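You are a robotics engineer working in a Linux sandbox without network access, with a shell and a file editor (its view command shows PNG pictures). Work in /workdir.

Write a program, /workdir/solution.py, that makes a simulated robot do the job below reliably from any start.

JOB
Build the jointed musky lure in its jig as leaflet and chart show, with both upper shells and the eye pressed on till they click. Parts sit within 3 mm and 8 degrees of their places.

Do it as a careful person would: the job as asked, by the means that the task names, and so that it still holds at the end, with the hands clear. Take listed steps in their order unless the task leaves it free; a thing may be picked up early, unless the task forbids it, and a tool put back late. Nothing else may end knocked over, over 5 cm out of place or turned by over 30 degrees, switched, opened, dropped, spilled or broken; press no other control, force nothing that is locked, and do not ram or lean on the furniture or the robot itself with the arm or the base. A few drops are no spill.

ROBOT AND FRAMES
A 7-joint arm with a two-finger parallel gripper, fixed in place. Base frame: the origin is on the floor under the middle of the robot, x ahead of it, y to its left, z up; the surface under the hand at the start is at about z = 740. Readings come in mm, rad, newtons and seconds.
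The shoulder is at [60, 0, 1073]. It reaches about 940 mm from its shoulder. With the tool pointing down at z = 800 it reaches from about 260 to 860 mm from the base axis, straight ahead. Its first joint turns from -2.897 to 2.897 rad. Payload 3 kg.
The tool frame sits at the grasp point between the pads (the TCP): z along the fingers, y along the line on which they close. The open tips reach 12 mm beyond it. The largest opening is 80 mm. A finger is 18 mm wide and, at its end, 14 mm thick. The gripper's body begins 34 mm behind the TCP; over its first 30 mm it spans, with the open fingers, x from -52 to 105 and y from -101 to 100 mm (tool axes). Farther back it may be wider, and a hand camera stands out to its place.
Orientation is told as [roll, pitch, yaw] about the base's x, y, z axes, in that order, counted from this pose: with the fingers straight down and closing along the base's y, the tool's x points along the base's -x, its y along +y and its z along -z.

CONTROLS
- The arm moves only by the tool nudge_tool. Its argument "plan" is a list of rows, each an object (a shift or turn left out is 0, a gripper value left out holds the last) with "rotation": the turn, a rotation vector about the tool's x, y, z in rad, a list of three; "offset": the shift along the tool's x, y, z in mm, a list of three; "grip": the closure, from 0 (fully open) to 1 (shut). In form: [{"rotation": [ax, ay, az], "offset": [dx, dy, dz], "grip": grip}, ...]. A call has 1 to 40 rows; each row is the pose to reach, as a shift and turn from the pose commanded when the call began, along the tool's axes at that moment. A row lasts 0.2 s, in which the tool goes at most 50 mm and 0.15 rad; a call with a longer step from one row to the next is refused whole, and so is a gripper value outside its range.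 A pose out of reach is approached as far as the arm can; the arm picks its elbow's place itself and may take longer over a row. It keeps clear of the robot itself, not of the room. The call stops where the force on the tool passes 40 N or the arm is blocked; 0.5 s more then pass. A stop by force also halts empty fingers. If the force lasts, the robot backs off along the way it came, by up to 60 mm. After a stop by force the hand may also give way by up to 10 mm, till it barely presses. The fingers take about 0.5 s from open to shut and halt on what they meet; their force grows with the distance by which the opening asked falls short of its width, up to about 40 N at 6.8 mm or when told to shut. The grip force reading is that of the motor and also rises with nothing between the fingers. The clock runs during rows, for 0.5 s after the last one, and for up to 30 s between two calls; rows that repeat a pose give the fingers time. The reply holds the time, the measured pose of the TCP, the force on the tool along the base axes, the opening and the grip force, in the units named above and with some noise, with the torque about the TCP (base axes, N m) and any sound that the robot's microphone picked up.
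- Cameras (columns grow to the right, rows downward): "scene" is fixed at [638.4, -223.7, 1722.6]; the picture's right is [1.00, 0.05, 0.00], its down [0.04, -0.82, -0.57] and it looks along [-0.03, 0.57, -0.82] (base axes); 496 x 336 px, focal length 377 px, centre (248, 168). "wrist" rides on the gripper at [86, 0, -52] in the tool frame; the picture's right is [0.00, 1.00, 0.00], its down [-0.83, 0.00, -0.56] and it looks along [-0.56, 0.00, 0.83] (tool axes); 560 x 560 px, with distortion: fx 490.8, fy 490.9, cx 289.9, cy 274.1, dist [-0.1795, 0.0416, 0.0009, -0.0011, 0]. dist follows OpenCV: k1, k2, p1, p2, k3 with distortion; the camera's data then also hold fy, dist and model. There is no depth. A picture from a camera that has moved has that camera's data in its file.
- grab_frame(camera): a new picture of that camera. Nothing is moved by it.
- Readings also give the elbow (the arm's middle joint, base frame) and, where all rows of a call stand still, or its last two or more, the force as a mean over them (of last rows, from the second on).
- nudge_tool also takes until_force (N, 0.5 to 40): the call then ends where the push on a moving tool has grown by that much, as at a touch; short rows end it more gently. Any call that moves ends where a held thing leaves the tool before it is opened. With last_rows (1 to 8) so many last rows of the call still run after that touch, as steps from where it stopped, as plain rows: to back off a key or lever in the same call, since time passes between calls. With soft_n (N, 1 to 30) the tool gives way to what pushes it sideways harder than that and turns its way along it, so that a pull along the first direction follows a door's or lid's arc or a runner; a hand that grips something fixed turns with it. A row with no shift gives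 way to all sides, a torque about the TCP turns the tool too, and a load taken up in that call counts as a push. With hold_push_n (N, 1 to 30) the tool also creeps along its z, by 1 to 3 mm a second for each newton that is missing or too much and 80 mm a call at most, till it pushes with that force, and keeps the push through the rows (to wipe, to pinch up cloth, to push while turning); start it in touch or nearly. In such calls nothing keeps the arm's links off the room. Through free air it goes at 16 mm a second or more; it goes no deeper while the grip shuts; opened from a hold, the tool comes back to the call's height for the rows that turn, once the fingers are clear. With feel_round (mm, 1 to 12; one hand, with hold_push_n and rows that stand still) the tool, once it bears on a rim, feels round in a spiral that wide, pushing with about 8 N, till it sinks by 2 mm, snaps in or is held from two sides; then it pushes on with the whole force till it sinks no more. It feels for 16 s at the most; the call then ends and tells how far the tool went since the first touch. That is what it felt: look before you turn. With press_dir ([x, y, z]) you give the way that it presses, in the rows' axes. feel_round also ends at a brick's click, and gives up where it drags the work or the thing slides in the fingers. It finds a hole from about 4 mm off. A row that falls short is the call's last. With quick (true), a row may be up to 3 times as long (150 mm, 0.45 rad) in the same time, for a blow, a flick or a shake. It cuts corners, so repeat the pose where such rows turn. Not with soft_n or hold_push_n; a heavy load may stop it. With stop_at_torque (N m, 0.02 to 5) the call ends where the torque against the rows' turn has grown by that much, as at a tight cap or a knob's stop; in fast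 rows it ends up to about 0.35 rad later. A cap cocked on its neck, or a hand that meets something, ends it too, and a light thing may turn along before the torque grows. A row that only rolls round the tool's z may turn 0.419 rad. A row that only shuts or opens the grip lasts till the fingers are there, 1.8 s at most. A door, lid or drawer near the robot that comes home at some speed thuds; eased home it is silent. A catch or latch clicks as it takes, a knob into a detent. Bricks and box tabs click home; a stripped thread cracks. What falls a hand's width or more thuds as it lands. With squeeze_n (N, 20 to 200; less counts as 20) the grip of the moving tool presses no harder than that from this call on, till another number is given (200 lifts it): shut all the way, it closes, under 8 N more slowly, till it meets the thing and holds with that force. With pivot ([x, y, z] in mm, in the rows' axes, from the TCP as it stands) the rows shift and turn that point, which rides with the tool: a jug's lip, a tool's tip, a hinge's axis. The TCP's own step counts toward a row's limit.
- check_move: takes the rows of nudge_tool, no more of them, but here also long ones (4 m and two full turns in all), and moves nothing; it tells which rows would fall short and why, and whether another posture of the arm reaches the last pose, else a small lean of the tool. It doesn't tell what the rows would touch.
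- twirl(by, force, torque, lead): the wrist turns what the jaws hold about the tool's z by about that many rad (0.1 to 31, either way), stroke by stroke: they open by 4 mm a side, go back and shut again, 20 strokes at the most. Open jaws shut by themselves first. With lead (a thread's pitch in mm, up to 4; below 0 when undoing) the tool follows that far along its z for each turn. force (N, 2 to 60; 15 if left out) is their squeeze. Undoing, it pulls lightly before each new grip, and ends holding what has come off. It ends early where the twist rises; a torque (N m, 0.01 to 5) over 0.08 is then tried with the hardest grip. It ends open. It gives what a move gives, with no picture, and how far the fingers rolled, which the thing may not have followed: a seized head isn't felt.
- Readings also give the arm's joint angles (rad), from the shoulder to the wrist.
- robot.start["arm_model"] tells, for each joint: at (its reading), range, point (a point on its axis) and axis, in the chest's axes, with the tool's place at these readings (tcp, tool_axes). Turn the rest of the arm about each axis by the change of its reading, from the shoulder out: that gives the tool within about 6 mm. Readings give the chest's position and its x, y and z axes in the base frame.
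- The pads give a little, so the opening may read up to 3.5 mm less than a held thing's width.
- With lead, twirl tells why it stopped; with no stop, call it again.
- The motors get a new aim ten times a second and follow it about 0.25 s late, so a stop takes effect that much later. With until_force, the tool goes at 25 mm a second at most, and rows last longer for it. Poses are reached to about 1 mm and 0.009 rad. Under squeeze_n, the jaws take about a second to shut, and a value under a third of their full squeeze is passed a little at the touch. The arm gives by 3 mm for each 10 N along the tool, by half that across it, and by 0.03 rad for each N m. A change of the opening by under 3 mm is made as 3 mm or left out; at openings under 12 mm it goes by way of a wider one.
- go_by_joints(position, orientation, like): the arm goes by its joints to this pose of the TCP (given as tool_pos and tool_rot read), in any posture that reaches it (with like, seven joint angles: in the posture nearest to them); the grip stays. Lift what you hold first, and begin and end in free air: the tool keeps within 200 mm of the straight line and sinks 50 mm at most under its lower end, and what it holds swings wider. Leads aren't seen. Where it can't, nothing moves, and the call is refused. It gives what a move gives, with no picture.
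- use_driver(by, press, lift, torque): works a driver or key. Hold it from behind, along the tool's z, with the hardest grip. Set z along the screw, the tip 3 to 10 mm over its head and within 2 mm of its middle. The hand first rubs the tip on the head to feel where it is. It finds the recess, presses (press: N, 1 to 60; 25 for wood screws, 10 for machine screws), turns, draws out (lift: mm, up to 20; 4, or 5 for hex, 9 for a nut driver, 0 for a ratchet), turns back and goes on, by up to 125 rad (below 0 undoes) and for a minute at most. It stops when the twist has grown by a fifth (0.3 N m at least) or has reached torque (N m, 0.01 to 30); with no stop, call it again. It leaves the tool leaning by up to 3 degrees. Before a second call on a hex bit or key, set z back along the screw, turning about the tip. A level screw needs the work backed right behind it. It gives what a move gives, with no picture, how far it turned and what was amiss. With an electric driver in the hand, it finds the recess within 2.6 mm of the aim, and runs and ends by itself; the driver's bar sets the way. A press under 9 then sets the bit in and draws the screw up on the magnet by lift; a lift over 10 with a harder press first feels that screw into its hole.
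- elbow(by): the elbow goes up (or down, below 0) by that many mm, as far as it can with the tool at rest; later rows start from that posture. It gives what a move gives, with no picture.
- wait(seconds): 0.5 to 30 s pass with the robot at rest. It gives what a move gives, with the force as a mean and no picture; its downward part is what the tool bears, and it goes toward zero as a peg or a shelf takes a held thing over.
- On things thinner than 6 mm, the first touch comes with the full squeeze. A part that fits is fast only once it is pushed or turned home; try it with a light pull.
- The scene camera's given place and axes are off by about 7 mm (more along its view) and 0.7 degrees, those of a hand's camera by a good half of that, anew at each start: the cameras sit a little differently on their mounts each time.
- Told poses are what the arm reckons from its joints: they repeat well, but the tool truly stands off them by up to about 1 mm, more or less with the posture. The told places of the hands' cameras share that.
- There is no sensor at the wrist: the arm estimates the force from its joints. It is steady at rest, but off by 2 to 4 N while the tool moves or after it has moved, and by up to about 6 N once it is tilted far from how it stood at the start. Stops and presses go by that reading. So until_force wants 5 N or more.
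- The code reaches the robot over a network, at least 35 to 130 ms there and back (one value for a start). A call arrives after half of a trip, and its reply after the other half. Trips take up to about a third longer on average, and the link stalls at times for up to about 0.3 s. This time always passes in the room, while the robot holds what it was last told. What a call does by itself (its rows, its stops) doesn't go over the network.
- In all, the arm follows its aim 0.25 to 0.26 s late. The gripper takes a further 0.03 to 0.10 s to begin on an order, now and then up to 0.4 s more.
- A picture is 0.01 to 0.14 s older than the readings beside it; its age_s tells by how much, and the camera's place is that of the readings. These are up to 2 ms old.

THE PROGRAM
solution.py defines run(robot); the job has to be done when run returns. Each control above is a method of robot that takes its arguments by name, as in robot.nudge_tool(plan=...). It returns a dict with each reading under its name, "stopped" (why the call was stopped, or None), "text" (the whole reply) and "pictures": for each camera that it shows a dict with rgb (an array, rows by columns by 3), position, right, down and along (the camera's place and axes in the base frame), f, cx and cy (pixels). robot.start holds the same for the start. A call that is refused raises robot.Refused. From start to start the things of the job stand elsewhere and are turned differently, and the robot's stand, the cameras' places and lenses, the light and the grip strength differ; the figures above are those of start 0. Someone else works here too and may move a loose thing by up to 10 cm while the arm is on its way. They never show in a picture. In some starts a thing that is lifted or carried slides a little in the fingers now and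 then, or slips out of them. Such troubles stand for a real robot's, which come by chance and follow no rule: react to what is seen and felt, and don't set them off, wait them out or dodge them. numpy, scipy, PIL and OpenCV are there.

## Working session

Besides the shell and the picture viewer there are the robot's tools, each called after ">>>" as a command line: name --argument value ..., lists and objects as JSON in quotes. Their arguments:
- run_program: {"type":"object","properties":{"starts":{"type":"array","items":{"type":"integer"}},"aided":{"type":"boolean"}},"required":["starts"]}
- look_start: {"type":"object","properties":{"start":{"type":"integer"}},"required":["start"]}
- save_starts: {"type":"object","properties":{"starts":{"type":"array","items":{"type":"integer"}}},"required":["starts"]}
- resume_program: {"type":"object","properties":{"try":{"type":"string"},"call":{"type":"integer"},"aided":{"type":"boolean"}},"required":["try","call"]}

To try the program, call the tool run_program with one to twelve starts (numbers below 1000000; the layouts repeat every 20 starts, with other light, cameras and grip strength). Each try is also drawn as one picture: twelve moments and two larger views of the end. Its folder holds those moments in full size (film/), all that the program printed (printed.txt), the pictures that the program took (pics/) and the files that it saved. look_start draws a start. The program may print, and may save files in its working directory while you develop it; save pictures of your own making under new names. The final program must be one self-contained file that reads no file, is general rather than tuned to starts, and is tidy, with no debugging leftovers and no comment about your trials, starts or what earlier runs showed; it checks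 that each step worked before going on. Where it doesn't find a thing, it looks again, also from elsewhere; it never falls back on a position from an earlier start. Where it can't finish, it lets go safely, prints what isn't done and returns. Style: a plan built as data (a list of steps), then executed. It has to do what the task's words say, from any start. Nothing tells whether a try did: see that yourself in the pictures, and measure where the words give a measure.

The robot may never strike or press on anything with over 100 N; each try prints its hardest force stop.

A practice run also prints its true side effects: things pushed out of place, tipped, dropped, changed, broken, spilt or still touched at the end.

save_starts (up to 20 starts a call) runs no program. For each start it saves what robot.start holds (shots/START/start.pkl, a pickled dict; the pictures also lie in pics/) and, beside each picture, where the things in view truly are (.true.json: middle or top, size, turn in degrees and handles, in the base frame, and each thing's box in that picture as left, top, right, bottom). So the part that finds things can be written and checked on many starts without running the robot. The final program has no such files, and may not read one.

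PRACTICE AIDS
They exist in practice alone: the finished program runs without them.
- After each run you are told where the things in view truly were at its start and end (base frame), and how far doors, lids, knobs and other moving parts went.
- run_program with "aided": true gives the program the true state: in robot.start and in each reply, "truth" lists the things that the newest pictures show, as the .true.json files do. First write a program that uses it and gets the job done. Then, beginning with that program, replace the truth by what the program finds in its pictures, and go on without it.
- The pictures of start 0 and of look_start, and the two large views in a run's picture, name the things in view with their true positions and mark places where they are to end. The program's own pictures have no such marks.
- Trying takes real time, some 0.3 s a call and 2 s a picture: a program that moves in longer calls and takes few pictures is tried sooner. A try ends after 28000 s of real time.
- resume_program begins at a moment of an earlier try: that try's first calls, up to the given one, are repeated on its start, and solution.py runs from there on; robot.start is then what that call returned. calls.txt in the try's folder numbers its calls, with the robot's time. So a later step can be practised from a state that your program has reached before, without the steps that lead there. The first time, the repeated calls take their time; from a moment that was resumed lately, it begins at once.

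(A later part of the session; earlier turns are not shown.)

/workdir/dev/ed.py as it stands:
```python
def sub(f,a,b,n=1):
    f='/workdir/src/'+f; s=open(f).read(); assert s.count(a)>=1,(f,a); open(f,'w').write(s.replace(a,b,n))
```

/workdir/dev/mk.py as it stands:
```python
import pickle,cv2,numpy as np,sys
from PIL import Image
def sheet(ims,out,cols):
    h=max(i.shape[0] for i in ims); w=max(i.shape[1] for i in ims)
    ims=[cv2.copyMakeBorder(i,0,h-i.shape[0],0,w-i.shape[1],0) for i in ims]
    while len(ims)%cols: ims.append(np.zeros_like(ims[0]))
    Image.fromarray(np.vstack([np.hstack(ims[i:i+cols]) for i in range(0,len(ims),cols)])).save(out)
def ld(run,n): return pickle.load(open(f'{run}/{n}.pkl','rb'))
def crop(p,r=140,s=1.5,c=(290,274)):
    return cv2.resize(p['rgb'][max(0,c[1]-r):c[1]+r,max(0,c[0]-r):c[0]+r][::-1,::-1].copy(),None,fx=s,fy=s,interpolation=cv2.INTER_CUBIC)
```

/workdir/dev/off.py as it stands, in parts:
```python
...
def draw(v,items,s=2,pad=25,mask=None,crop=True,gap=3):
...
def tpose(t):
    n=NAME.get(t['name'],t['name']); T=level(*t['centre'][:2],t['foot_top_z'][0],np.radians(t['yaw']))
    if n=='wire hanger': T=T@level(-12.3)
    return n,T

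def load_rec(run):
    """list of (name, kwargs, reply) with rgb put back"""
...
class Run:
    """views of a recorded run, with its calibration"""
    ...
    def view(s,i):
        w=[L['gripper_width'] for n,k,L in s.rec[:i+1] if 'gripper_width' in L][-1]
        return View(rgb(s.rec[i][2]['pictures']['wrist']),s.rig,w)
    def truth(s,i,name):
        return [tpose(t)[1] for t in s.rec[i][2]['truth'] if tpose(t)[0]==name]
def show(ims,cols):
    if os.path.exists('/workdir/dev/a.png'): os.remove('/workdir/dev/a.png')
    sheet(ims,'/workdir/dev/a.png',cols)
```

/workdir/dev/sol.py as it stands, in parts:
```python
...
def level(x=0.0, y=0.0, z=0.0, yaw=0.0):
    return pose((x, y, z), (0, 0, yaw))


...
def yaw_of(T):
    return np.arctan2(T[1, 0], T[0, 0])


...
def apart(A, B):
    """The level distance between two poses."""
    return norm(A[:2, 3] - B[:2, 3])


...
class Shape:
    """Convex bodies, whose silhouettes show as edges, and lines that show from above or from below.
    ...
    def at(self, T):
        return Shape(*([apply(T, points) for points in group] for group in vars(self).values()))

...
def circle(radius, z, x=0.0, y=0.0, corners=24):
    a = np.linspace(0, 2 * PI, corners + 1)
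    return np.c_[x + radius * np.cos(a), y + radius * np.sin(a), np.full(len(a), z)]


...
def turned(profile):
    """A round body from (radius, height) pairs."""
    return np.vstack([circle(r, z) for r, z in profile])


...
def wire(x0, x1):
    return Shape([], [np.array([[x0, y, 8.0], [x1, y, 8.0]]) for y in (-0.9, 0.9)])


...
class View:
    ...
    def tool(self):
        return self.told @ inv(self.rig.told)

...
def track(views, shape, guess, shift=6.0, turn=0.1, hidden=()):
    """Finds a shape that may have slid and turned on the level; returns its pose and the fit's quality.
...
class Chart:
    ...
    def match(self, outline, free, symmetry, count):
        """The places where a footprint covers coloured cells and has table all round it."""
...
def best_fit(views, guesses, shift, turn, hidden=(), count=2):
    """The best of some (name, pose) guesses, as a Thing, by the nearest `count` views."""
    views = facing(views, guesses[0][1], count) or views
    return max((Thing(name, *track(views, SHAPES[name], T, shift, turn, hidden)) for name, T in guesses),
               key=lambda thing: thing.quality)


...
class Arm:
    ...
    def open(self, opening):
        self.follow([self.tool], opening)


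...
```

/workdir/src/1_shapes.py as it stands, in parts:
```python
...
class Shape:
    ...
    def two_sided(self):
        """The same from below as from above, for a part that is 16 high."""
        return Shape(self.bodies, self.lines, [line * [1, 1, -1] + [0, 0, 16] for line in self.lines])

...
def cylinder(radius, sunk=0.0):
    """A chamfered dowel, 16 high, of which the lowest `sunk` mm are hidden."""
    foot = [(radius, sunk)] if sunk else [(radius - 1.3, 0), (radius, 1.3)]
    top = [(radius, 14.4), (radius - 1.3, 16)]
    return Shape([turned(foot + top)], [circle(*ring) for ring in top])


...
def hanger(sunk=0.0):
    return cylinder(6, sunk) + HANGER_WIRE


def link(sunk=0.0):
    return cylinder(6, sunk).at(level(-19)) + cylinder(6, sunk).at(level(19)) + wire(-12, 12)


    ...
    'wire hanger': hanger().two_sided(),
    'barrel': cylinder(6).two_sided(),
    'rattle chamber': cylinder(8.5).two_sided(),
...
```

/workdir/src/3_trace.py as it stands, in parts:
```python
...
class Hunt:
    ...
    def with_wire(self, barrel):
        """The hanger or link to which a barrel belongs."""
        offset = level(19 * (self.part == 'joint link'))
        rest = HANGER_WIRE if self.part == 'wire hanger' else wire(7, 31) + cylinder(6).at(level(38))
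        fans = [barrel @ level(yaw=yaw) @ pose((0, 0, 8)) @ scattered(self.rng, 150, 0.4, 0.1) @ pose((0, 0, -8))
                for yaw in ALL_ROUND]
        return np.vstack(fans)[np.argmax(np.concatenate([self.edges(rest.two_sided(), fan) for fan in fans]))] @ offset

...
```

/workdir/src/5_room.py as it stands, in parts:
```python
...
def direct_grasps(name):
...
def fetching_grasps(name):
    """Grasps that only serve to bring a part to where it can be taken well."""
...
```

View /workdir/dev/a.png

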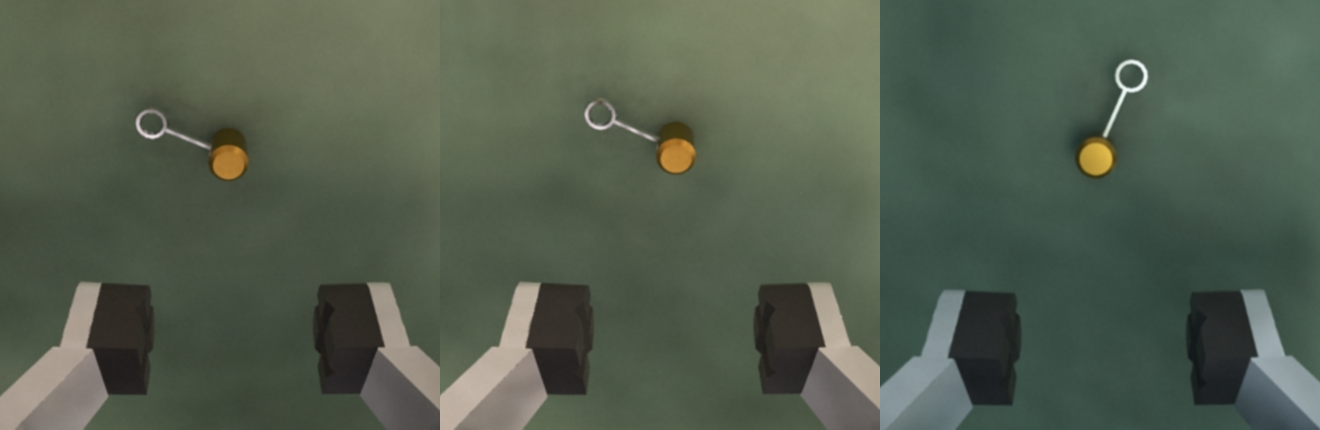

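```bash
cd /workdir/dev; sed -n 12,30p off.py; sed -n 59,80p off.py; python3 - <<'E'
from off import *
ims=[]
for run,i in (('022_start68',183),('019_start39',252),('019_start39',263)):
    r=Run(run); v=r.view(i)
    rec=load_rec('/workdir/runs/'+run)
    c=[tpose(t)[1] for t in rec[i][2]['truth'] if t['name']=='wire hanger']
    T=min(c,key=lambda T:apart(T,v.tool))
    qs=[]
    for k in range(8):
        rng=np.random.default_rng(k)
        s=best_fit([v],[('wire hanger',T@level(*rng.normal(0,1,2),0,rng.normal(0,.04)))],6,0.2)
        qs.append(round(s.quality,2))
        if k==0 or s.quality<w.quality: w=s
        if k==0 or s.quality>b.quality: b=s
    print(qs,(w.pose-b.pose)[:2,3],np.degrees(yaw_of(w.pose)-yaw_of(b.pose)))
    ims+=[draw(v,[(w.shape,w.pose)],s=4,pad=10),draw(v,[(b.shape,b.pose)],s=4,pad=10)]
show(ims,2)
E
```

```text
def mkview(p,corr=np.eye(4),w=None):
    r=Rig(); r.told=M0; r.correction=corr
    return View(p,r,p.get('w',80) if w is None else w)
def draw(v,items,s=2,pad=25,mask=None,crop=True,gap=3):
    im=cv2.resize(np.clip(v.image*1.25,0,255).astype(np.uint8),None,fx=s,fy=s,interpolation=cv2.INTER_CUBIC); al=[]
    mask=v.cover() if mask is None else mask
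    for sh,T in items:
        P,_=v.outline(sh,inv(v.camera)@T,mask,gap); px=v.project(apply(T,P)); al.append(px)
        for p in ((px+.5)*s-.5).round().astype(int): cv2.circle(im,tuple(map(int,p)),0 if s<3 else 1,(0,255,255),-1)
    al=np.vstack(al) if al else []
    if crop and len(al):
        lo=(np.clip(al.min(0)-pad,0,559)*s).astype(int); hi=(np.clip(al.max(0)+pad,0,559)*s).astype(int); im=im[lo[1]:hi[1],lo[0]:hi[0]]
    return im[::-1,::-1].copy()
NAME={'small ballast slug':'small slug','large ballast slug':'large slug','slotted block':'block'}
def tpose(t):
    n=NAME.get(t['name'],t['name']); T=level(*t['centre'][:2],t['foot_top_z'][0],np.radians(t['yaw']))
    if n=='wire hanger': T=T@level(-12.3)
    return n,T

class Run:
    """views of a recorded run, with its calibration"""
    def __init__(s,name):
        s.dir=f'/workdir/runs/{name}'; s.rec=load_rec(s.dir); f=f'{s.dir}/rig.pkl'
        if not os.path.exists(f):
            b=Builder(Replay(s.dir)); b.survey(); pickle.dump((b.arm.rig.told,b.arm.rig.correction,b.arm.bias,b.colour,b.built[0].pose),open(f,'wb'))
        s.rig=Rig(); s.rig.told,s.rig.correction,s.bias,s.colour,s.jig=pickle.load(open(f,'rb'))
    def view(s,i):
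        w=[L['gripper_width'] for n,k,L in s.rec[:i+1] if 'gripper_width' in L][-1]
        return View(rgb(s.rec[i][2]['pictures']['wrist']),s.rig,w)
    def truth(s,i,name):
        return [tpose(t)[1] for t in s.rec[i][2]['truth'] if tpose(t)[0]==name]
def show(ims,cols):
    if os.path.exists('/workdir/dev/a.png'): os.remove('/workdir/dev/a.png')
    sheet(ims,'/workdir/dev/a.png',cols)
[0.55, 0.41, 0.42, 0.54, 0.55, 0.55, 0.56, 0.56] [-0.13 -0.84] 0.5670897755683102
[0.4, 0.43, 0.5, 0.4, 0.44, 0.44, 0.53, 0.43] [-0.9 -0.3] 0.28319492137997854
[0.66, 0.68, 0.68, 0.65, 0.65, 0.65, 0.65, 0.66] [-0.    0.01] -0.5861272696127686
```

View /workdir/dev/a.png

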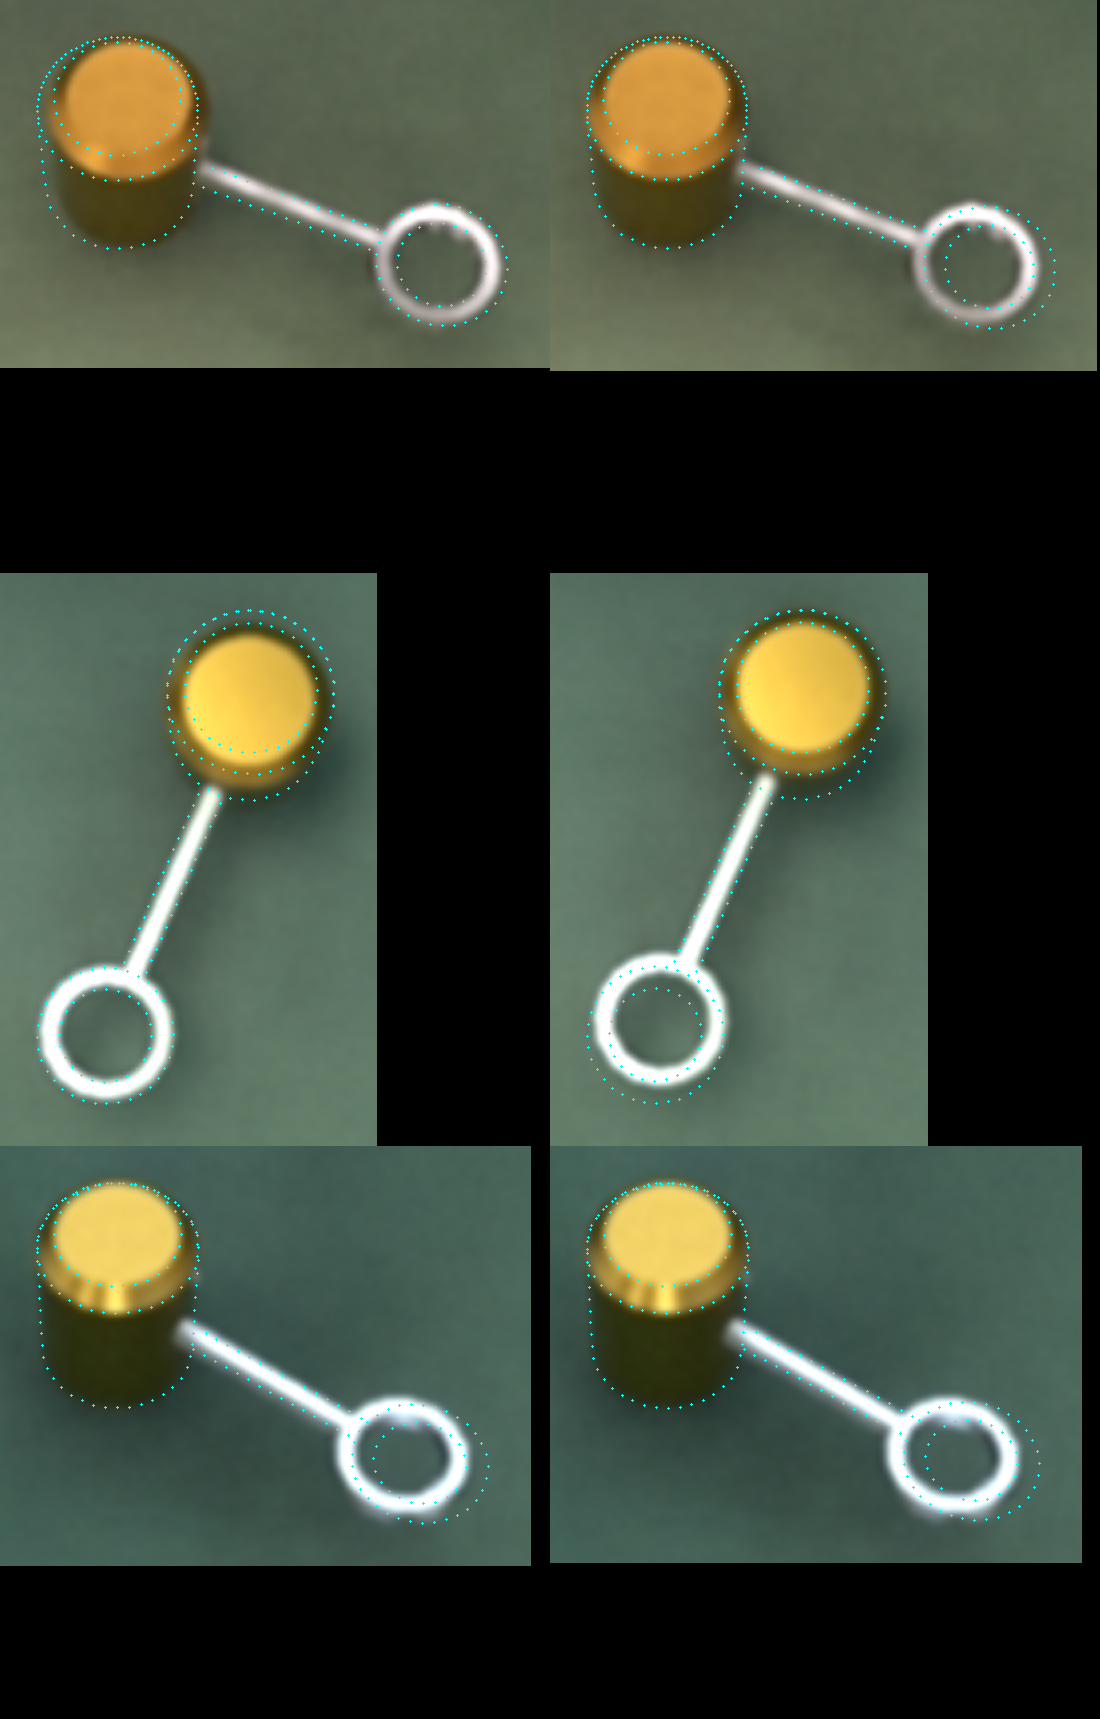

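```bash
cd /workdir/dev; cat > t64.py <<'E'
from off import *
import glob,re
S=[]
for d in sorted(glob.glob('/workdir/runs/02[12]_*')):
    r=Run(d.split('/')[-1]); n=0
    for l in open(d+'/log.txt'):
        m=re.match(r'\[(\d+) \d+s\] look wire hanger',l)
        if m and n<3:
            i=int(m[1]); v=r.view(i); T=min(r.truth(i,'wire hanger'),key=lambda T:apart(T,v.tool)); n+=1
            T=best_fit([v],[('wire hanger',T)],6,0.2).pose
            S.append((v,T))
def shape(d=26.5,r0=3.4,r1=5.0,w=0.9,z=8.0,rad=6,ch=1.3,zc=14.4):
    top=[(rad,zc),(rad-ch,16)]
    c=Shape([turned([(rad-1.3,0),(rad,1.3)]+top)],[circle(*x) for x in top])
    return c+Shape([],[np.array([[7,y,z],[d-r1,y,z]]) for y in (-w,w)]+[circle(r,z,d) for r in (r0,r1)])
def q(**k):
    sh=shape(**k); a=np.array([track([v],sh,T,1.2,0.03)[1] for v,T in S]); return a
print(len(S))
for d in (26.5,25.8,25.4,25.2,25.0,24.8,24.5): a=q(d=d); print('d',d,a.mean().round(3),a.min().round(2))
base=dict(d=25.2)
for k,vals in dict(r0=(3.1,3.3,3.5),r1=(4.7,4.85,5.0,5.2),w=(0.7,0.8,0.9),z=(7.5,8,8.5),rad=(5.8,6,6.2),ch=(1.1,1.3,1.5),zc=(14.2,14.4,14.7)).items():
    print(k,[(x,q(**{**base,k:x}).mean().round(3)) for x in vals])
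E
python3 t64.py
```

```text
36
d 26.5 0.65 0.53
d 25.8 0.685 0.59
d 25.4 0.722 0.64
d 25.2 0.729 0.63
d 25.0 0.723 0.61
d 24.8 0.708 0.58
d 24.5 0.664 0.52
r0 [(3.1, np.float64(0.711)), (3.3, np.float64(0.721)), (3.5, np.float64(0.736))]
r1 [(4.7, np.float64(0.753)), (4.85, np.float64(0.751)), (5.0, np.float64(0.729)), (5.2, np.float64(0.7))]
w [(0.7, np.float64(0.715)), (0.8, np.float64(0.721)), (0.9, np.float64(0.729))]
z [(7.5, np.float64(0.716)), (8, np.float64(0.729)), (8.5, np.float64(0.73))]
rad [(5.8, np.float64(0.747)), (6, np.float64(0.729)), (6.2, np.float64(0.588))]
ch [(1.1, np.float64(0.689)), (1.3, np.float64(0.729)), (1.5, np.float64(0.724))]
zc [(14.2, np.float64(0.739)), (14.4, np.float64(0.729)), (14.7, np.float64(0.697))]
```

```bash
cd /workdir/dev; sed -i '/^for d in (26.5/,$d' t64.py; cat >> t64.py <<'E'
base=dict(d=25.2,r0=3.5,r1=4.8,rad=5.9,ch=1.25,zc=14.3,z=8.2,w=0.85)
a=q(**base); print(a.mean(),a.min())
for k,vals in dict(d=(25.0,25.1,25.3),r0=(3.4,3.6),r1=(4.7,4.9),z=(8,8.4),rad=(5.8,6),ch=(1.15,1.35),zc=(14.1,14.4)).items():
    print(k,[(x,float(q(**{**base,k:x}).mean().round(3))) for x in vals])
E
python3 t64.py; grep -n "26\.5\|21\.5\|12\.75\|37\.5\|> 21\|12\.3" ../src/*.py | cut -c1-170
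```

```text
36
0.7933207515636449 0.6783731322126768
d [(25.0, 0.779), (25.1, 0.789), (25.3, 0.792)]
r0 [(3.4, 0.784), (3.6, 0.796)]
r1 [(4.7, 0.794), (4.9, 0.784)]
z [(8, 0.79), (8.4, 0.795)]
rad [(5.8, 0.79), (6, 0.766)]
ch [(1.15, 0.789), (1.35, 0.791)]
zc [(14.1, 0.797), (14.4, 0.789)]
../src/1_shapes.py:118:HANGER_WIRE = wire(7, 21.5) + Shape([], [circle(r, 8, 26.5) for r in (3.4, 5.0)])
../src/5_room.py:93:    over_ring = clearance(T, opening, wires[wires[:, 0] > 21] + [0, 0, 4]) < 0
../src/5_room.py:172:        return ([((upper, 0, h), y, 48, 0) for h in (14.5, 18, 21.5)] + [((upper, -8, 18), z, 36, 0)]
../src/5_room.py:182:    return lines + [((12.75, 0, 8), x, 37.5, 1)] * (thing.name == 'wire hanger')
```

```bash
cd /workdir/dev; cat > t65.py <<'E'
from off import *
import glob,re,collections
S=collections.defaultdict(list)
for d in sorted(glob.glob('/workdir/runs/02[12]_*')):
    r=Run(d.split('/')[-1]); seen=set()
    for l in open(d+'/log.txt'):
        m=re.match(r'\[(\d+) \d+s\] look (joint link|rattle chamber|small slug|large slug)',l)
        if m and m[2] not in seen:
            seen.add(m[2]); i=int(m[1]); v=r.view(i); T=r.truth(i,m[2])[0]
            S[m[2]].append((v,best_fit([v],[(m[2],T)],4,0.1).pose))
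def cyl(rad,ch,zc):
    top=[(rad,zc),(rad-ch,16)]
    return Shape([turned([(rad-1.3,0),(rad,1.3)]+top)],[circle(*x) for x in top])
R={'joint link':6,'rattle chamber':8.5,'small slug':7.5,'large slug':10}
for n in S:
    def q(dr=0,ch=1.3,zc=14.4,half=19):
        c=cyl(R[n]+dr,ch,zc); sh=c.at(level(-half))+c.at(level(half))+wire(-12,12) if n=='joint link' else c
        return float(np.mean([track([v],sh,T,1.2,0.03*(n=='joint link'))[1] for v,T in S[n]]).round(3))
    print(n,q(),'dr',[q(dr=x) for x in (-.3,-.2,-.1,.1)],'ch',[q(dr=-.1,ch=x) for x in (1.1,1.25,1.4,1.6)],'zc',[q(dr=-.1,ch=1.25,zc=x) for x in (14,14.25,14.6)],[q(half=x) for x in (18.7,18.85,19.15)] if n=='joint link' else '')
E
python3 t65.py; cat t53.py | head -30
```

```text
joint link 0.762 dr [0.731, 0.795, 0.8, 0.675] ch [0.784, 0.8, 0.792, 0.747] zc [0.773, 0.795, 0.799] [0.691, 0.75, 0.719]
rattle chamber 0.887 dr [0.575, 0.765, 0.862, 0.868] ch [0.863, 0.865, 0.846, 0.785] zc [0.818, 0.858, 0.86] 
small slug 0.785 dr [0.595, 0.721, 0.787, 0.732] ch [0.763, 0.788, 0.778, 0.729] zc [0.742, 0.778, 0.785] 
large slug 0.774 dr [0.594, 0.711, 0.77, 0.721] ch [0.745, 0.771, 0.758, 0.697] zc [0.733, 0.763, 0.771] 
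# survey regression against the truth
from off import *
for d in sorted(sum((glob.glob('/workdir/runs/'+a+'*') for a in sys.argv[1:]),[])):
    try:
        R=Replay(d); b=Builder(R); b.survey()
    except Exception as e: print(d[-12:],'skip',repr(e)[:40]); continue
    truth={}
    for n,k,L in R.rec[:R.i+1]:
        for t in L.get('truth') or []: truth[(t['name'],round(t['centre'][0]/12),round(t['centre'][1]/12))]=tpose(t)
    out=[]
    for part in dict.fromkeys(s.part for s in PLAN):
        c=b.candidates(part)
        if len(c)<b.wanted(part): out.append(f'MISSING {part}')
        for t in c:
            Ts=[T for n,T in truth.values() if n==part]
            if not Ts: continue
            T=min(Ts,key=lambda T:apart(T,t.pose)); dy=wrap(yaw_of(T)-yaw_of(t.pose))
            dy=0 if part in ROUND_PARTS else wrap(2*dy)/2 if part=='joint link' else dy
            if apart(T,t.pose)>4 or abs(dy)>0.15: out.append(f'{part} off {apart(T,t.pose):.1f} {np.degrees(dy):.0f} q {t.quality:.2f}')
    print(d[-12:],R.i,'minq',min(t.quality for p in PLAN for t in b.candidates(p.part)).__round__(2),out)
```

```bash
cd /workdir/dev; cp -r ../src src_022; cat > t66.py <<'E'
from off import *
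print(sorted({(round(np.degrees(yaw_of(g.tool))),round(g.cost,1)) for g in direct_grasps('wire hanger') if abs(g.tool[2,2])>0.999 and g.opening>25}),len(direct_grasps('wire hanger')),len(fetching_grasps('wire hanger')),len(direct_grasps('joint link')),len(fetching_grasps('joint link')))
E
python3 t66.py; python3 - <<'E'
from ed import sub
sub('1_shapes.py','''    return cylinder(6, sunk) + HANGER_WIRE''','''    return cylinder(BARREL, sunk) + HANGER_WIRE''')
sub('1_shapes.py','''cylinder(6, sunk).at(level(-19)) + cylinder(6, sunk).at(level(19))''','''cylinder(BARREL, sunk).at(level(-19)) + cylinder(BARREL, sunk).at(level(19))''')
sub('1_shapes.py','''HANGER_WIRE = wire(7, 21.5) + Shape([], [circle(r, 8, 26.5) for r in (3.4, 5.0)])''','''BARREL = 5.9          # the radius of the brass ends of link and hangers
HANGER_WIRE = wire(7, 20.5) + Shape([], [circle(r, 8, 25.2) for r in (3.55, 4.75)])''')
sub('1_shapes.py',"""'barrel': cylinder(6).two_sided()""","""'barrel': cylinder(BARREL).two_sided()""")
sub('3_trace.py','wire(7, 31) + cylinder(6).at(level(38))','wire(7, 31) + cylinder(BARREL).at(level(38))')
sub('5_room.py','wires[wires[:, 0] > 21]','wires[wires[:, 0] > 20]')
sub('5_room.py','((12.75, 0, 8), x, 37.5, 1)','((12, 0, 8), x, 36, 1)')
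E
cd ..; ./build.sh dev/dbg.py; cd dev; python3 t66.py; timeout 560 python3 t53.py 021 022 2>&1 | cut -c1-200
```

```text
[(-172, np.float64(1.4)), (-155, np.float64(1.2)), (-138, np.float64(0.9)), (-127, np.float64(0.6)), (-115, np.float64(3.2)), (-90, np.float64(3.0)), (-65, np.float64(3.0)), (-53, np.float64(0.0)), (-42, np.float64(0.0)), (-25, np.float64(0.0)), (-8, np.float64(0.0)), (8, np.float64(0.0)), (25, np.float64(0.0)), (42, np.float64(0.0)), (53, np.float64(0.0)), (65, np.float64(3.0)), (90, np.float64(3.0)), (115, np.float64(3.2)), (127, np.float64(0.6)), (138, np.float64(0.9)), (155, np.float64(1.2)), (172, np.float64(1.4))] 220 632 20 1864
[(-172, np.float64(1.4)), (-155, np.float64(1.2)), (-138, np.float64(0.9)), (-127, np.float64(0.6)), (-115, np.float64(3.2)), (-90, np.float64(3.0)), (-65, np.float64(3.0)), (-53, np.float64(0.0)), (-42, np.float64(0.0)), (-25, np.float64(0.0)), (-8, np.float64(0.0)), (8, np.float64(0.0)), (25, np.float64(0.0)), (42, np.float64(0.0)), (53, np.float64(0.0)), (65, np.float64(3.0)), (90, np.float64(3.0)), (115, np.float64(3.2)), (127, np.float64(0.6)), (138, np.float64(0.9)), (155, np.float64(1.2)), (172, np.float64(1.4))] 220 648 20 1864
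/021_start60 22 minq 0.7 []
/021_start61 34 minq 0.71 []
/021_start64 52 minq 0.56 []
/021_start65 22 minq 0.63 ['wire hanger off 0.8 -9 q 0.80']
/022_start62 22 minq 0.76 []
/022_start63 52 minq 0.5 []
/022_start66 22 minq 0.66 []
/022_start67 22 minq 0.67 []
/022_start68 52 minq 0.48 []
/022_start69 22 minq 0.68 []
/022_start70 22 minq 0.65 []
/022_start73 22 minq 0.59 ['wire hanger off 0.9 -9 q 0.79']
```

```bash
cd /workdir/dev; sed -n 1,40p t41.py | cut -c1-200; ls ../runs/0{19,20,22}*/hunts.pkl
```

```text
from hunts import *
import warnings
sel=sys.argv[2:]
for run in sys.argv[1].split(','):
  for R,part,guess,idx,known,ts in hunts(run):
    if len(idx)<2 or sel and part.split()[-1] not in sel and str(idx[-1]) not in sel: continue
    t0=time.time(); H=Hunt([R.view(i) for i in idx],part,R.colour,known); th=H.find(guess)
    b=max(H.tried,key=H.merit); m=apply(b.pose,[12.3,0,8] if part=='wire hanger' else b.shape.middle)
    t=min(ts,key=lambda t:norm(m[:2]-t['centre'][:2])) if ts else None
    print(run[4:],idx[-1],part,'OK  ' if th else 'NONE',f'q {b.quality:.2f} m {H.merit(b):.2f} tilt {np.degrees(tilt_of(b.pose)):.0f} fallen {int(b.fallen)}',t and ((m-t['centre']).round(1),t['tilt'])
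../runs/019_start31/hunts.pkl
../runs/019_start38/hunts.pkl
../runs/019_start39/hunts.pkl
../runs/019_start57/hunts.pkl
../runs/020_start43/hunts.pkl
../runs/020_start47/hunts.pkl
../runs/020_start51/hunts.pkl
../runs/020_start52/hunts.pkl
../runs/022_start62/hunts.pkl
../runs/022_start66/hunts.pkl
../runs/022_start67/hunts.pkl
../runs/022_start68/hunts.pkl
../runs/022_start69/hunts.pkl
../runs/022_start70/hunts.pkl
```

```bash
cd /workdir/dev; (timeout 550 python3 t41.py 020_start43,020_start47 hanger link > /tmp/h1.txt 2>&1 &  timeout 550 python3 t41.py 020_start51,020_start52,019_start31 hanger link > /tmp/h2.txt 2>&1 & timeout 550 python3 t41.py 022_start66,022_start67,022_start68,022_start70 hanger link > /tmp/h3.txt 2>&1; wait); cat /tmp/h[123].txt | cut -c1-125
```

```text
start43 314 wire hanger OK   q 0.71 m 0.71 tilt 0 fallen 0 (array([-0.5, -0.2,  0. ]), 0) 1s
start43 417 wire hanger OK   q 0.64 m 0.64 tilt 8 fallen 1 (array([-0.4, -1.1,  1. ]), 6) 6s
start43 437 wire hanger OK   q 0.67 m 0.67 tilt 0 fallen 0 (array([-0.2, -0.6,  0. ]), 0) 1s
start43 478 wire hanger OK   q 0.63 m 0.63 tilt 2 fallen 1 (array([-0.6, -1.3,  1.1]), 0) 6s
start47 283 wire hanger OK   q 0.64 m 0.64 tilt 90 fallen 1 (array([ 0.5, -0. , -1.1]), 90) 5s
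start47 329 wire hanger OK   q 0.73 m 0.73 tilt 0 fallen 0 (array([-0.5,  0.5,  0. ]), 0) 1s
start47 350 wire hanger OK   q 0.62 m 0.62 tilt 90 fallen 1 (array([-0.6, -0.6, -0.6]), 90) 5s
start47 370 wire hanger OK   q 0.61 m 0.61 tilt 90 fallen 1 (array([-0.6, -0.6, -0.6]), 90) 16s
start47 391 wire hanger OK   q 0.71 m 0.71 tilt 0 fallen 0 (array([ 0.2, -0.1,  0. ]), 180) 1s
start47 454 wire hanger OK   q 0.75 m 0.75 tilt 14 fallen 1 (array([-0.9, -0.6,  0.6]), 16) 6s
start47 476 wire hanger OK   q 0.69 m 0.69 tilt 0 fallen 0 (array([-0.3, -0.3,  0. ]), 0) 1s
start47 540 wire hanger OK   q 0.66 m 0.66 tilt 7 fallen 1 (array([ 0.1, -0.1,  1.1]), 6) 6s
start47 560 wire hanger OK   q 0.64 m 0.64 tilt 0 fallen 0 (array([ 0. , -0.1,  0. ]), 0) 1s
start51 267 wire hanger OK   q 0.65 m 0.65 tilt 8 fallen 1 (array([0.1, 0.3, 1. ]), 6) 7s
start51 287 wire hanger OK   q 0.67 m 0.67 tilt 0 fallen 0 (array([-0.5,  0.3,  0. ]), 0) 1s
start52 140 wire hanger OK   q 0.55 m 0.55 tilt 90 fallen 1 (array([ 0.3,  0.2, -0.2]), 90) 26s
start52 162 wire hanger OK   q 0.69 m 0.69 tilt 0 fallen 0 (array([ 0.2, -0.3,  0. ]), 0) 1s
start52 183 wire hanger OK   q 0.74 m 0.74 tilt 0 fallen 0 (array([0.5, 0.2, 0. ]), 180) 1s
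start52 344 wire hanger OK   q 0.70 m 0.70 tilt 8 fallen 1 (array([0.8, 0.3, 1.1]), 6) 6s
start52 364 wire hanger OK   q 0.72 m 0.72 tilt 0 fallen 0 (array([ 0.7, -0. ,  0. ]), 0) 1s
start52 399 wire hanger OK   q 0.62 m 0.62 tilt 90 fallen 1 (array([ 1.2, -0.2, -0.6]), 90) 6s
start52 419 wire hanger OK   q 0.62 m 0.62 tilt 90 fallen 1 (array([ 1.1, -0.8, -0.7]), 90) 5s
start52 441 wire hanger OK   q 0.68 m 0.68 tilt 0 fallen 0 (array([ 1.4, -0.2,  0. ]), 0) 1s
start52 476 wire hanger OK   q 0.64 m 0.64 tilt 90 fallen 1 (array([ 1.3, -0.2,  0.3]), 90) 5s
start52 491 wire hanger OK   q 0.61 m 0.61 tilt 90 fallen 1 (array([ 1.4,  0. , -0.1]), 90) 5s
start52 513 wire hanger OK   q 0.71 m 0.71 tilt 0 fallen 0 (array([1.1, 0.3, 0. ]), 180) 1s
start52 564 wire hanger OK   q 0.71 m 0.71 tilt 1 fallen 1 (array([0.7, 0.4, 1. ]), 180) 5s
start66 203 wire hanger OK   q 0.68 m 0.68 tilt 0 fallen 0 (array([0. , 1.2, 0. ]), 0) 1s
start67 68 joint link OK   q 0.67 m 0.67 tilt 0 fallen 0 (array([0.7, 0.9, 0. ]), 0) 1s
start68 194 wire hanger OK   q 0.65 m 0.65 tilt 0 fallen 0 (array([-0.9, -0.5,  0. ]), 0) 1s
start70 166 wire hanger OK   q 0.64 m 0.64 tilt 0 fallen 0 (array([1.3, 0.2, 0. ]), 0) 1s
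```

>>> run_program --starts '[71,72,74,75,76,77,78,79]' --aided true

```text
start 71: the program ran to its end; ended at 438 s after 272 calls; force stops 0; side effects: none; picture: runs/023_start71/film.png
truly, at the start (base frame, mm): lower head shell middle [282.0, 710.0, 749.0], turned 166.0 degrees; lower tail shell middle [199.0, 424.0, 749.0], turned -110.0 degrees; wire hanger middle [418.0, 259.0, 748.0], turned -119.0 degrees; wire hanger middle [588.0, 463.0, 748.0], turned 85.0 degrees; wire hanger middle [346.0, 366.0, 748.0], turned -165.0 degrees; wire hanger middle [355.0, 441.0, 748.0], turned -178.0 degrees; joint link middle [500.0, 597.0, 748.0], turned 123.0 degrees; large ballast slug middle [532.0, 247.0, 748.0], turned -28.0 degrees; small ballast slug middle [724.0, 472.0, 748.0], turned 112.0 degrees; rattle chamber middle [571.0, 534.0, 748.0], turned 176.0 degrees; diving lip middle [664.0, 445.0, 763.0], turned -30.0 degrees; upper head shell middle [805.0, 271.0, 751.0], turned -35.0 degrees; upper tail shell middle [638.0, 59.0, 749.0], turned 5.0 degrees; glass eye middle [875.0, 163.0, 745.0], turned -164.0 degrees
truly, at the end (base frame, mm): lower head shell middle [568.0, 387.0, 761.0], turned -45.0 degrees; lower tail shell middle [461.0, 494.0, 761.0], turned -45.0 degrees; wire hanger middle [564.0, 359.0, 769.0], turned -133.0 degrees; wire hanger middle [627.0, 329.0, 769.0], turned -46.0 degrees; wire hanger middle [426.0, 527.0, 769.0], turned 136.0 degrees; wire hanger middle [441.0, 490.0, 769.0], turned -135.0 degrees; joint link middle [502.0, 453.0, 769.0], turned 136.0 degrees; diving lip middle [577.0, 331.0, 770.0], turned -45.0 degrees; upper head shell middle [568.0, 387.0, 781.0], turned -45.0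 degrees; upper tail shell middle [461.0, 494.0, 779.0], turned -45.0 degrees; glass eye middle [605.0, 351.0, 793.0], turned -149.0 degrees; slotted block middle [661.0, 441.0, 747.0], turned -30.0 degrees; leaflet middle [595.0, 777.0, 873.0], turned -52.0 degrees; lure chart middle [936.0, 476.0, 873.0], turned -46.0 degrees
Trying again: the diving lip does not sit in its place.
The lure is built.

start 72: the program ran to its end; ended at 660 s after 396 calls; force stops 0; side effects: none; picture: runs/023_start72/film.png
truly, at the start (base frame, mm): lower head shell middle [242.0, 570.0, 749.0], turned 45.0 degrees; lower tail shell middle [381.0, 623.0, 749.0], turned -47.0 degrees; wire hanger middle [308.0, 719.0, 748.0], turned 91.0 degrees; wire hanger middle [344.0, 776.0, 748.0], turned 18.0 degrees; joint link middle [516.0, 609.0, 748.0], turned 154.0 degrees; large ballast slug middle [421.0, 379.0, 748.0], turned 123.0 degrees; small ballast slug middle [830.0, 308.0, 748.0], turned 46.0 degrees; rattle chamber middle [616.0, 472.0, 748.0], turned 118.0 degrees; diving lip middle [754.0, 322.0, 763.0], turned -68.0 degrees; upper head shell middle [805.0, 100.0, 751.0], turned 178.0 degrees; upper tail shell middle [577.0, 228.0, 749.0], turned 131.0 degrees; glass eye middle [744.0, 200.0, 745.0], turned -147.0 degrees
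truly, at the end (base frame, mm): lower head shell middle [603.0, 352.0, 761.0], turned -45.0 degrees; lower tail shell middle [496.0, 459.0, 761.0], turned -46.0 degrees; wire hanger middle [476.0, 454.0, 769.0], turned -132.0 degrees; wire hanger middle [462.0, 492.0, 769.0], turned 135.0 degrees; wire hanger middle [598.0, 324.0, 769.0], turned -134.0 degrees; wire hanger middle [662.0, 295.0, 769.0], turned -45.0 degrees; joint link middle [536.0, 418.0, 769.0], turned 135.0 degrees; diving lip middle [613.0, 295.0, 770.0], turned -40.0 degrees; upper head shell middle [603.0, 352.0, 781.0], turned -44.0 degrees; upper tail shell middle [496.0, 459.0, 779.0], turned -45.0 degrees; glass eye middle [640.0, 316.0, 793.0], turned -131.0 degrees; slotted block middle [750.0, 320.0, 747.0], turned -68.0 degrees; lure chart middle [922.0, 448.0, 873.0], turned -45.0 degrees; leaflet middle [600.0, 805.0, 873.0], turned -52.0 degrees
Trying again: the lower tail shell is not in the fingers.
Trying again: the lower tail shell does not go in.
Trying again: the lower tail shell is not where it was.
Trying again: the rattle chamber has slid in the fingers.
Trying again: the part has slipped from the fingers.
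Trying again: the part has slipped from the fingers.
Trying again: the part has slipped from the fingers.
Trying again: the wire hanger has slid in the fingers.
Trying again: the part has slipped from the fingers.
The lure is built.

start 74: the program ran to its end; ended at 447 s after 269 calls; force stops 0; side effects: none; picture: runs/023_start74/film.png
truly, at the start (base frame, mm): lower head shell middle [268.0, 620.0, 749.0], turned -44.0 degrees; lower tail shell middle [331.0, 807.0, 749.0], turned -90.0 degrees; wire hanger middle [260.0, 453.0, 748.0], turned -72.0 degrees; wire hanger middle [512.0, 615.0, 748.0], turned -76.0 degrees; wire hanger middle [385.0, 632.0, 748.0], turned 48.0 degrees; joint link middle [365.0, 311.0, 748.0], turned 29.0 degrees; large ballast slug middle [444.0, 255.0, 748.0], turned -152.0 degrees; small ballast slug middle [710.0, 229.0, 748.0], turned 81.0 degrees; rattle chamber middle [661.0, 165.0, 748.0], turned -142.0 degrees; diving lip middle [658.0, 441.0, 763.0], turned -29.0 degrees; upper head shell middle [507.0, 148.0, 751.0], turned 162.0 degrees; upper tail shell middle [843.0, 147.0, 749.0], turned -81.0 degrees; glass eye middle [671.0, 27.0, 745.0], turned 138.0 degrees
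truly, at the end (base frame, mm): lower head shell middle [568.0, 388.0, 761.0], turned -45.0 degrees; lower tail shell middle [461.0, 493.0, 761.0], turned -44.0 degrees; wire hanger middle [441.0, 489.0, 769.0], turned -135.0 degrees; wire hanger middle [563.0, 360.0, 769.0], turned -132.0 degrees; wire hanger middle [426.0, 526.0, 769.0], turned 137.0 degrees; wire hanger middle [626.0, 329.0, 769.0], turned -48.0 degrees; joint link middle [502.0, 454.0, 769.0], turned -45.0 degrees; diving lip middle [577.0, 331.0, 770.0], turned -44.0 degrees; upper head shell middle [568.0, 388.0, 781.0], turned -45.0 degrees; upper tail shell middle [461.0, 493.0, 779.0], turned -44.0 degrees; glass eye middle [604.0, 351.0, 793.0], turned 170.0 degrees; slotted block middle [655.0, 436.0, 747.0], turned -29.0 degrees; lure chart middle [902.0, 491.0, 873.0], turned -41.0 degrees; leaflet middle [583.0, 837.0, 873.0], turned -52.0 degrees
The lure is built.

start 75: the program ran to its end; ended at 417 s after 260 calls; force stops 0; side effects: none; picture: runs/023_start75/film.png
truly, at the start (base frame, mm): lower head shell middle [353.0, 372.0, 749.0], turned -23.0 degrees; lower tail shell middle [249.0, 699.0, 749.0], turned 30.0 degrees; wire hanger middle [618.0, 481.0, 748.0], turned -83.0 degrees; wire hanger middle [328.0, 618.0, 748.0], turned 171.0 degrees; wire hanger middle [224.0, 519.0, 748.0], turned -67.0 degrees; wire hanger middle [402.0, 750.0, 748.0], turned 25.0 degrees; joint link middle [489.0, 649.0, 748.0], turned 47.0 degrees; large ballast slug middle [512.0, 233.0, 748.0], turned 75.0 degrees; small ballast slug middle [710.0, 352.0, 748.0], turned -139.0 degrees; rattle chamber middle [486.0, 313.0, 748.0], turned 126.0 degrees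; diving lip middle [679.0, 442.0, 763.0], turned -71.0 degrees; upper head shell middle [592.0, 118.0, 751.0], turned -135.0 degrees; upper tail shell middle [776.0, 183.0, 749.0], turned 35.0 degrees; glass eye middle [713.0, 248.0, 745.0], turned -175.0 degrees; slotted block middle [674.0, 440.0, 747.0], turned -71.0 degrees
truly, at the end (base frame, mm): lower head shell middle [568.0, 388.0, 761.0], turned -45.0 degrees; lower tail shell middle [461.0, 494.0, 761.0], turned -45.0 degrees; wire hanger middle [563.0, 361.0, 769.0], turned -136.0 degrees; wire hanger middle [440.0, 490.0, 769.0], turned -135.0 degrees; wire hanger middle [426.0, 527.0, 769.0], turned 136.0 degrees; wire hanger middle [626.0, 330.0, 769.0], turned -44.0 degrees; joint link middle [501.0, 454.0, 769.0], turned -45.0 degrees; diving lip middle [577.0, 332.0, 770.0], turned -44.0 degrees; upper head shell middle [568.0, 388.0, 781.0], turned -44.0 degrees; upper tail shell middle [461.0, 494.0, 779.0], turned -44.0 degrees; glass eye middle [605.0, 352.0, 793.0], turned -175.0 degrees; slotted block middle [674.0, 440.0, 747.0], turned -71.0 degrees; leaflet middle [618.0, 825.0, 873.0], turned -34.0 degrees; lure chart middle [938.0, 459.0, 873.0], turned -56.0 degrees
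Trying again: the upper tail shell is not in the fingers.
The lure is built.

start 76: the program ran to its end; ended at 434 s after 266 calls; force stops 0; side effects: none; picture: runs/023_start76/film.png
truly, at the start (base frame, mm): lower head shell middle [243.0, 474.0, 749.0], turned -19.0 degrees; lower tail shell middle [244.0, 745.0, 749.0], turned -126.0 degrees; joint link middle [586.0, 477.0, 748.0], turned 144.0 degrees; large ballast slug middle [638.0, 498.0, 748.0], turned 116.0 degrees; small ballast slug middle [930.0, 153.0, 748.0], turned -10.0 degrees; rattle chamber middle [724.0, 223.0, 748.0], turned -6.0 degrees; diving lip middle [682.0, 430.0, 763.0], turned -63.0 degrees; upper head shell middle [629.0, 132.0, 751.0], turned 179.0 degrees; upper tail shell middle [826.0, 184.0, 749.0], turned 12.0 degrees; glass eye middle [752.0, -13.0, 745.0], turned 160.0 degrees; slotted block middle [678.0, 427.0, 747.0], turned -63.0 degrees
truly, at the end (base frame, mm): lower head shell middle [603.0, 352.0, 761.0], turned -45.0 degrees; lower tail shell middle [497.0, 458.0, 761.0], turned -46.0 degrees; wire hanger middle [598.0, 325.0, 769.0], turned -138.0 degrees; wire hanger middle [663.0, 294.0, 769.0], turned -44.0 degrees; wire hanger middle [463.0, 492.0, 769.0], turned 135.0 degrees; wire hanger middle [477.0, 455.0, 769.0], turned -136.0 degrees; joint link middle [538.0, 417.0, 769.0], turned 135.0 degrees; diving lip middle [613.0, 296.0, 770.0], turned -45.0 degrees; upper head shell middle [603.0, 352.0, 781.0], turned -45.0 degrees; upper tail shell middle [497.0, 458.0, 779.0], turned -45.0 degrees; glass eye middle [640.0, 315.0, 793.0], turned -171.0 degrees; slotted block middle [678.0, 427.0, 747.0], turned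 -63.0 degrees; leaflet middle [626.0, 802.0, 873.0], turned -48.0 degrees
The lure is built.

start 77: the program ran to its end; ended at 1170 s after 558 calls; force stops 0; side effects: none; picture: runs/023_start77/film.png
truly, at the start (base frame, mm): lower head shell middle [314.0, 569.0, 749.0], turned -45.0 degrees; lower tail shell middle [453.0, 613.0, 749.0], turned -74.0 degrees; wire hanger middle [541.0, 650.0, 748.0], turned -12.0 degrees; wire hanger middle [268.0, 787.0, 748.0], turned 134.0 degrees; wire hanger middle [205.0, 469.0, 748.0], turned -59.0 degrees; wire hanger middle [389.0, 711.0, 748.0], turned 116.0 degrees; joint link middle [311.0, 340.0, 748.0], turned 92.0 degrees; large ballast slug middle [421.0, 316.0, 748.0], turned -122.0 degrees; small ballast slug middle [522.0, 276.0, 748.0], turned -4.0 degrees; rattle chamber middle [605.0, 526.0, 748.0], turned 123.0 degrees; diving lip middle [749.0, 359.0, 763.0], turned -26.0 degrees; upper head shell middle [754.0, -32.0, 751.0], turned 131.0 degrees; upper tail shell middle [936.0, 125.0, 749.0], turned 118.0 degrees; glass eye middle [464.0, 231.0, 745.0], turned 143.0 degrees; slotted block middle [747.0, 355.0, 747.0], turned -26.0 degrees
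truly, at the end (base frame, mm): lower head shell middle [604.0, 352.0, 761.0], turned -45.0 degrees; lower tail shell middle [496.0, 459.0, 761.0], turned -45.0 degrees; wire hanger middle [662.0, 294.0, 769.0], turned -45.0 degrees; wire hanger middle [475.0, 454.0, 769.0], turned -136.0 degrees; wire hanger middle [461.0, 491.0, 769.0], turned 136.0 degrees; wire hanger middle [598.0, 325.0, 769.0], turned -136.0 degrees; joint link middle [537.0, 419.0, 769.0], turned -45.0 degrees; large ballast slug middle [589.0, 357.0, 769.0], turned -137.0 degrees; small ballast slug middle [503.0, 447.0, 769.0], turned 41.0 degrees; rattle chamber middle [575.0, 387.0, 769.0], turned 138.0 degrees; diving lip middle [613.0, 296.0, 770.0], turned -45.0 degrees; upper head shell middle [754.0, -32.0, 751.0], turned 131.0 degrees; upper tail shell middle [938.0, 127.0, 749.0], turned 119.0 degrees; glass eye middle [464.0, 231.0, 745.0], turned 143.0 degrees; slotted block middle [747.0, 354.0, 747.0], turned -26.0 degrees; leaflet middle [654.0, 757.0, 873.0], turned -37.0 degrees
Trying again: the diving lip is not in the fingers.
Trying again: there was no room to take the upper tail shell.
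Trying again: there was no room to take the upper tail shell.
Trying again: there was no room to take the upper tail shell.
Trying again: there was no room to take the upper tail shell.
Trying again: there was no room to take the upper tail shell.
Trying again: there was no room to take the upper tail shell.
Trying again: there was no room to take the upper tail shell.
Trying again: there was no room to take the upper tail shell.
Trying again: there was no room to take the upper tail shell.
Trying again: there was no room to take the upper tail shell.
Trying again: there was no room to take the upper tail shell.
Trying again: there was no room to take the upper tail shell.
Trying again: there was no room to take the upper tail shell.
Trying again: there was no room to take the upper tail shell.
Trying again: there was no room to take the upper tail shell.
Trying again: there was no room to take the upper tail shell.
Trying again: there was no room to take the upper tail shell.
Trying again: there was no room to take the upper tail shell.
Trying again: there was no room to take the upper tail shell.
Trying again: there was no room to take the upper tail shell.
Stopped: the upper tail shell could not be set in. Not done: upper tail shell, upper head shell, glass eye.

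start 78: the program ran to its end; ended at 542 s after 329 calls; force stops 0; side effects: none; picture: runs/023_start78/film.png
truly, at the start (base frame, mm): lower head shell middle [112.0, 501.0, 749.0], turned -105.0 degrees; lower tail shell middle [314.0, 692.0, 749.0], turned 121.0 degrees; wire hanger middle [257.0, 806.0, 748.0], turned -48.0 degrees; wire hanger middle [218.0, 746.0, 748.0], turned 36.0 degrees; wire hanger middle [450.0, 664.0, 748.0], turned -43.0 degrees; joint link middle [394.0, 391.0, 748.0], turned -123.0 degrees; large ballast slug middle [490.0, 322.0, 748.0], turned 60.0 degrees; small ballast slug middle [557.0, 291.0, 748.0], turned 44.0 degrees; rattle chamber middle [592.0, 500.0, 748.0], turned -67.0 degrees; diving lip middle [661.0, 457.0, 763.0], turned -54.0 degrees; upper head shell middle [694.0, 209.0, 751.0], turned -43.0 degrees; upper tail shell middle [737.0, 317.0, 749.0], turned -86.0 degrees; glass eye middle [611.0, 117.0, 745.0], turned -160.0 degrees
truly, at the end (base frame, mm): lower head shell middle [533.0, 422.0, 761.0], turned -45.0 degrees; lower tail shell middle [426.0, 529.0, 761.0], turned -44.0 degrees; wire hanger middle [528.0, 395.0, 769.0], turned -136.0 degrees; wire hanger middle [591.0, 363.0, 769.0], turned -46.0 degrees; wire hanger middle [391.0, 561.0, 769.0], turned 136.0 degrees; wire hanger middle [406.0, 524.0, 769.0], turned -135.0 degrees; joint link middle [467.0, 488.0, 769.0], turned 136.0 degrees; diving lip middle [541.0, 366.0, 770.0], turned -46.0 degrees; upper head shell middle [533.0, 422.0, 781.0], turned -45.0 degrees; upper tail shell middle [426.0, 529.0, 779.0], turned -45.0 degrees; glass eye middle [569.0, 385.0, 793.0], turned -146.0 degrees;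 slotted block middle [657.0, 454.0, 747.0], turned -54.0 degrees; leaflet middle [503.0, 872.0, 873.0], turned -44.0 degrees
Trying again: the part has slipped from the fingers.
The lure is built.

start 79: the program ran to its end; ended at 453 s after 286 calls; force stops 0; side effects: none; picture: runs/023_start79/film.png
truly, at the start (base frame, mm): lower head shell middle [197.0, 537.0, 749.0], turned 47.0 degrees; lower tail shell middle [362.0, 721.0, 749.0], turned 43.0 degrees; wire hanger middle [286.0, 808.0, 748.0], turned 5.0 degrees; wire hanger middle [199.0, 689.0, 748.0], turned 153.0 degrees; wire hanger middle [463.0, 575.0, 748.0], turned -10.0 degrees; joint link middle [380.0, 426.0, 748.0], turned -111.0 degrees; large ballast slug middle [837.0, 109.0, 748.0], turned 12.0 degrees; small ballast slug middle [735.0, 271.0, 748.0], turned 11.0 degrees; rattle chamber middle [501.0, 661.0, 748.0], turned -3.0 degrees; diving lip middle [650.0, 453.0, 763.0], turned -53.0 degrees; upper head shell middle [576.0, 177.0, 751.0], turned 145.0 degrees; upper tail shell middle [776.0, 359.0, 749.0], turned 128.0 degrees; glass eye middle [710.0, 411.0, 745.0], turned 134.0 degrees
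truly, at the end (base frame, mm): lower head shell middle [532.0, 423.0, 761.0], turned -45.0 degrees; lower tail shell middle [425.0, 529.0, 761.0], turned -44.0 degrees; wire hanger middle [527.0, 396.0, 769.0], turned -135.0 degrees; wire hanger middle [590.0, 365.0, 769.0], turned -45.0 degrees; wire hanger middle [390.0, 562.0, 769.0], turned 135.0 degrees; wire hanger middle [406.0, 524.0, 769.0], turned -135.0 degrees; joint link middle [467.0, 489.0, 769.0], turned 135.0 degrees; diving lip middle [542.0, 366.0, 770.0], turned -45.0 degrees; upper head shell middle [532.0, 423.0, 781.0], turned -45.0 degrees; upper tail shell middle [425.0, 529.0, 779.0], turned -44.0 degrees; glass eye middle [569.0, 386.0, 793.0], turned 118.0 degrees; slotted block middle [646.0, 449.0, 747.0], turned -53.0 degrees; leaflet middle [550.0, 866.0, 873.0], turned -41.0 degrees; lure chart middle [901.0, 519.0, 873.0], turned -30.0 degrees
The lure is built.
```

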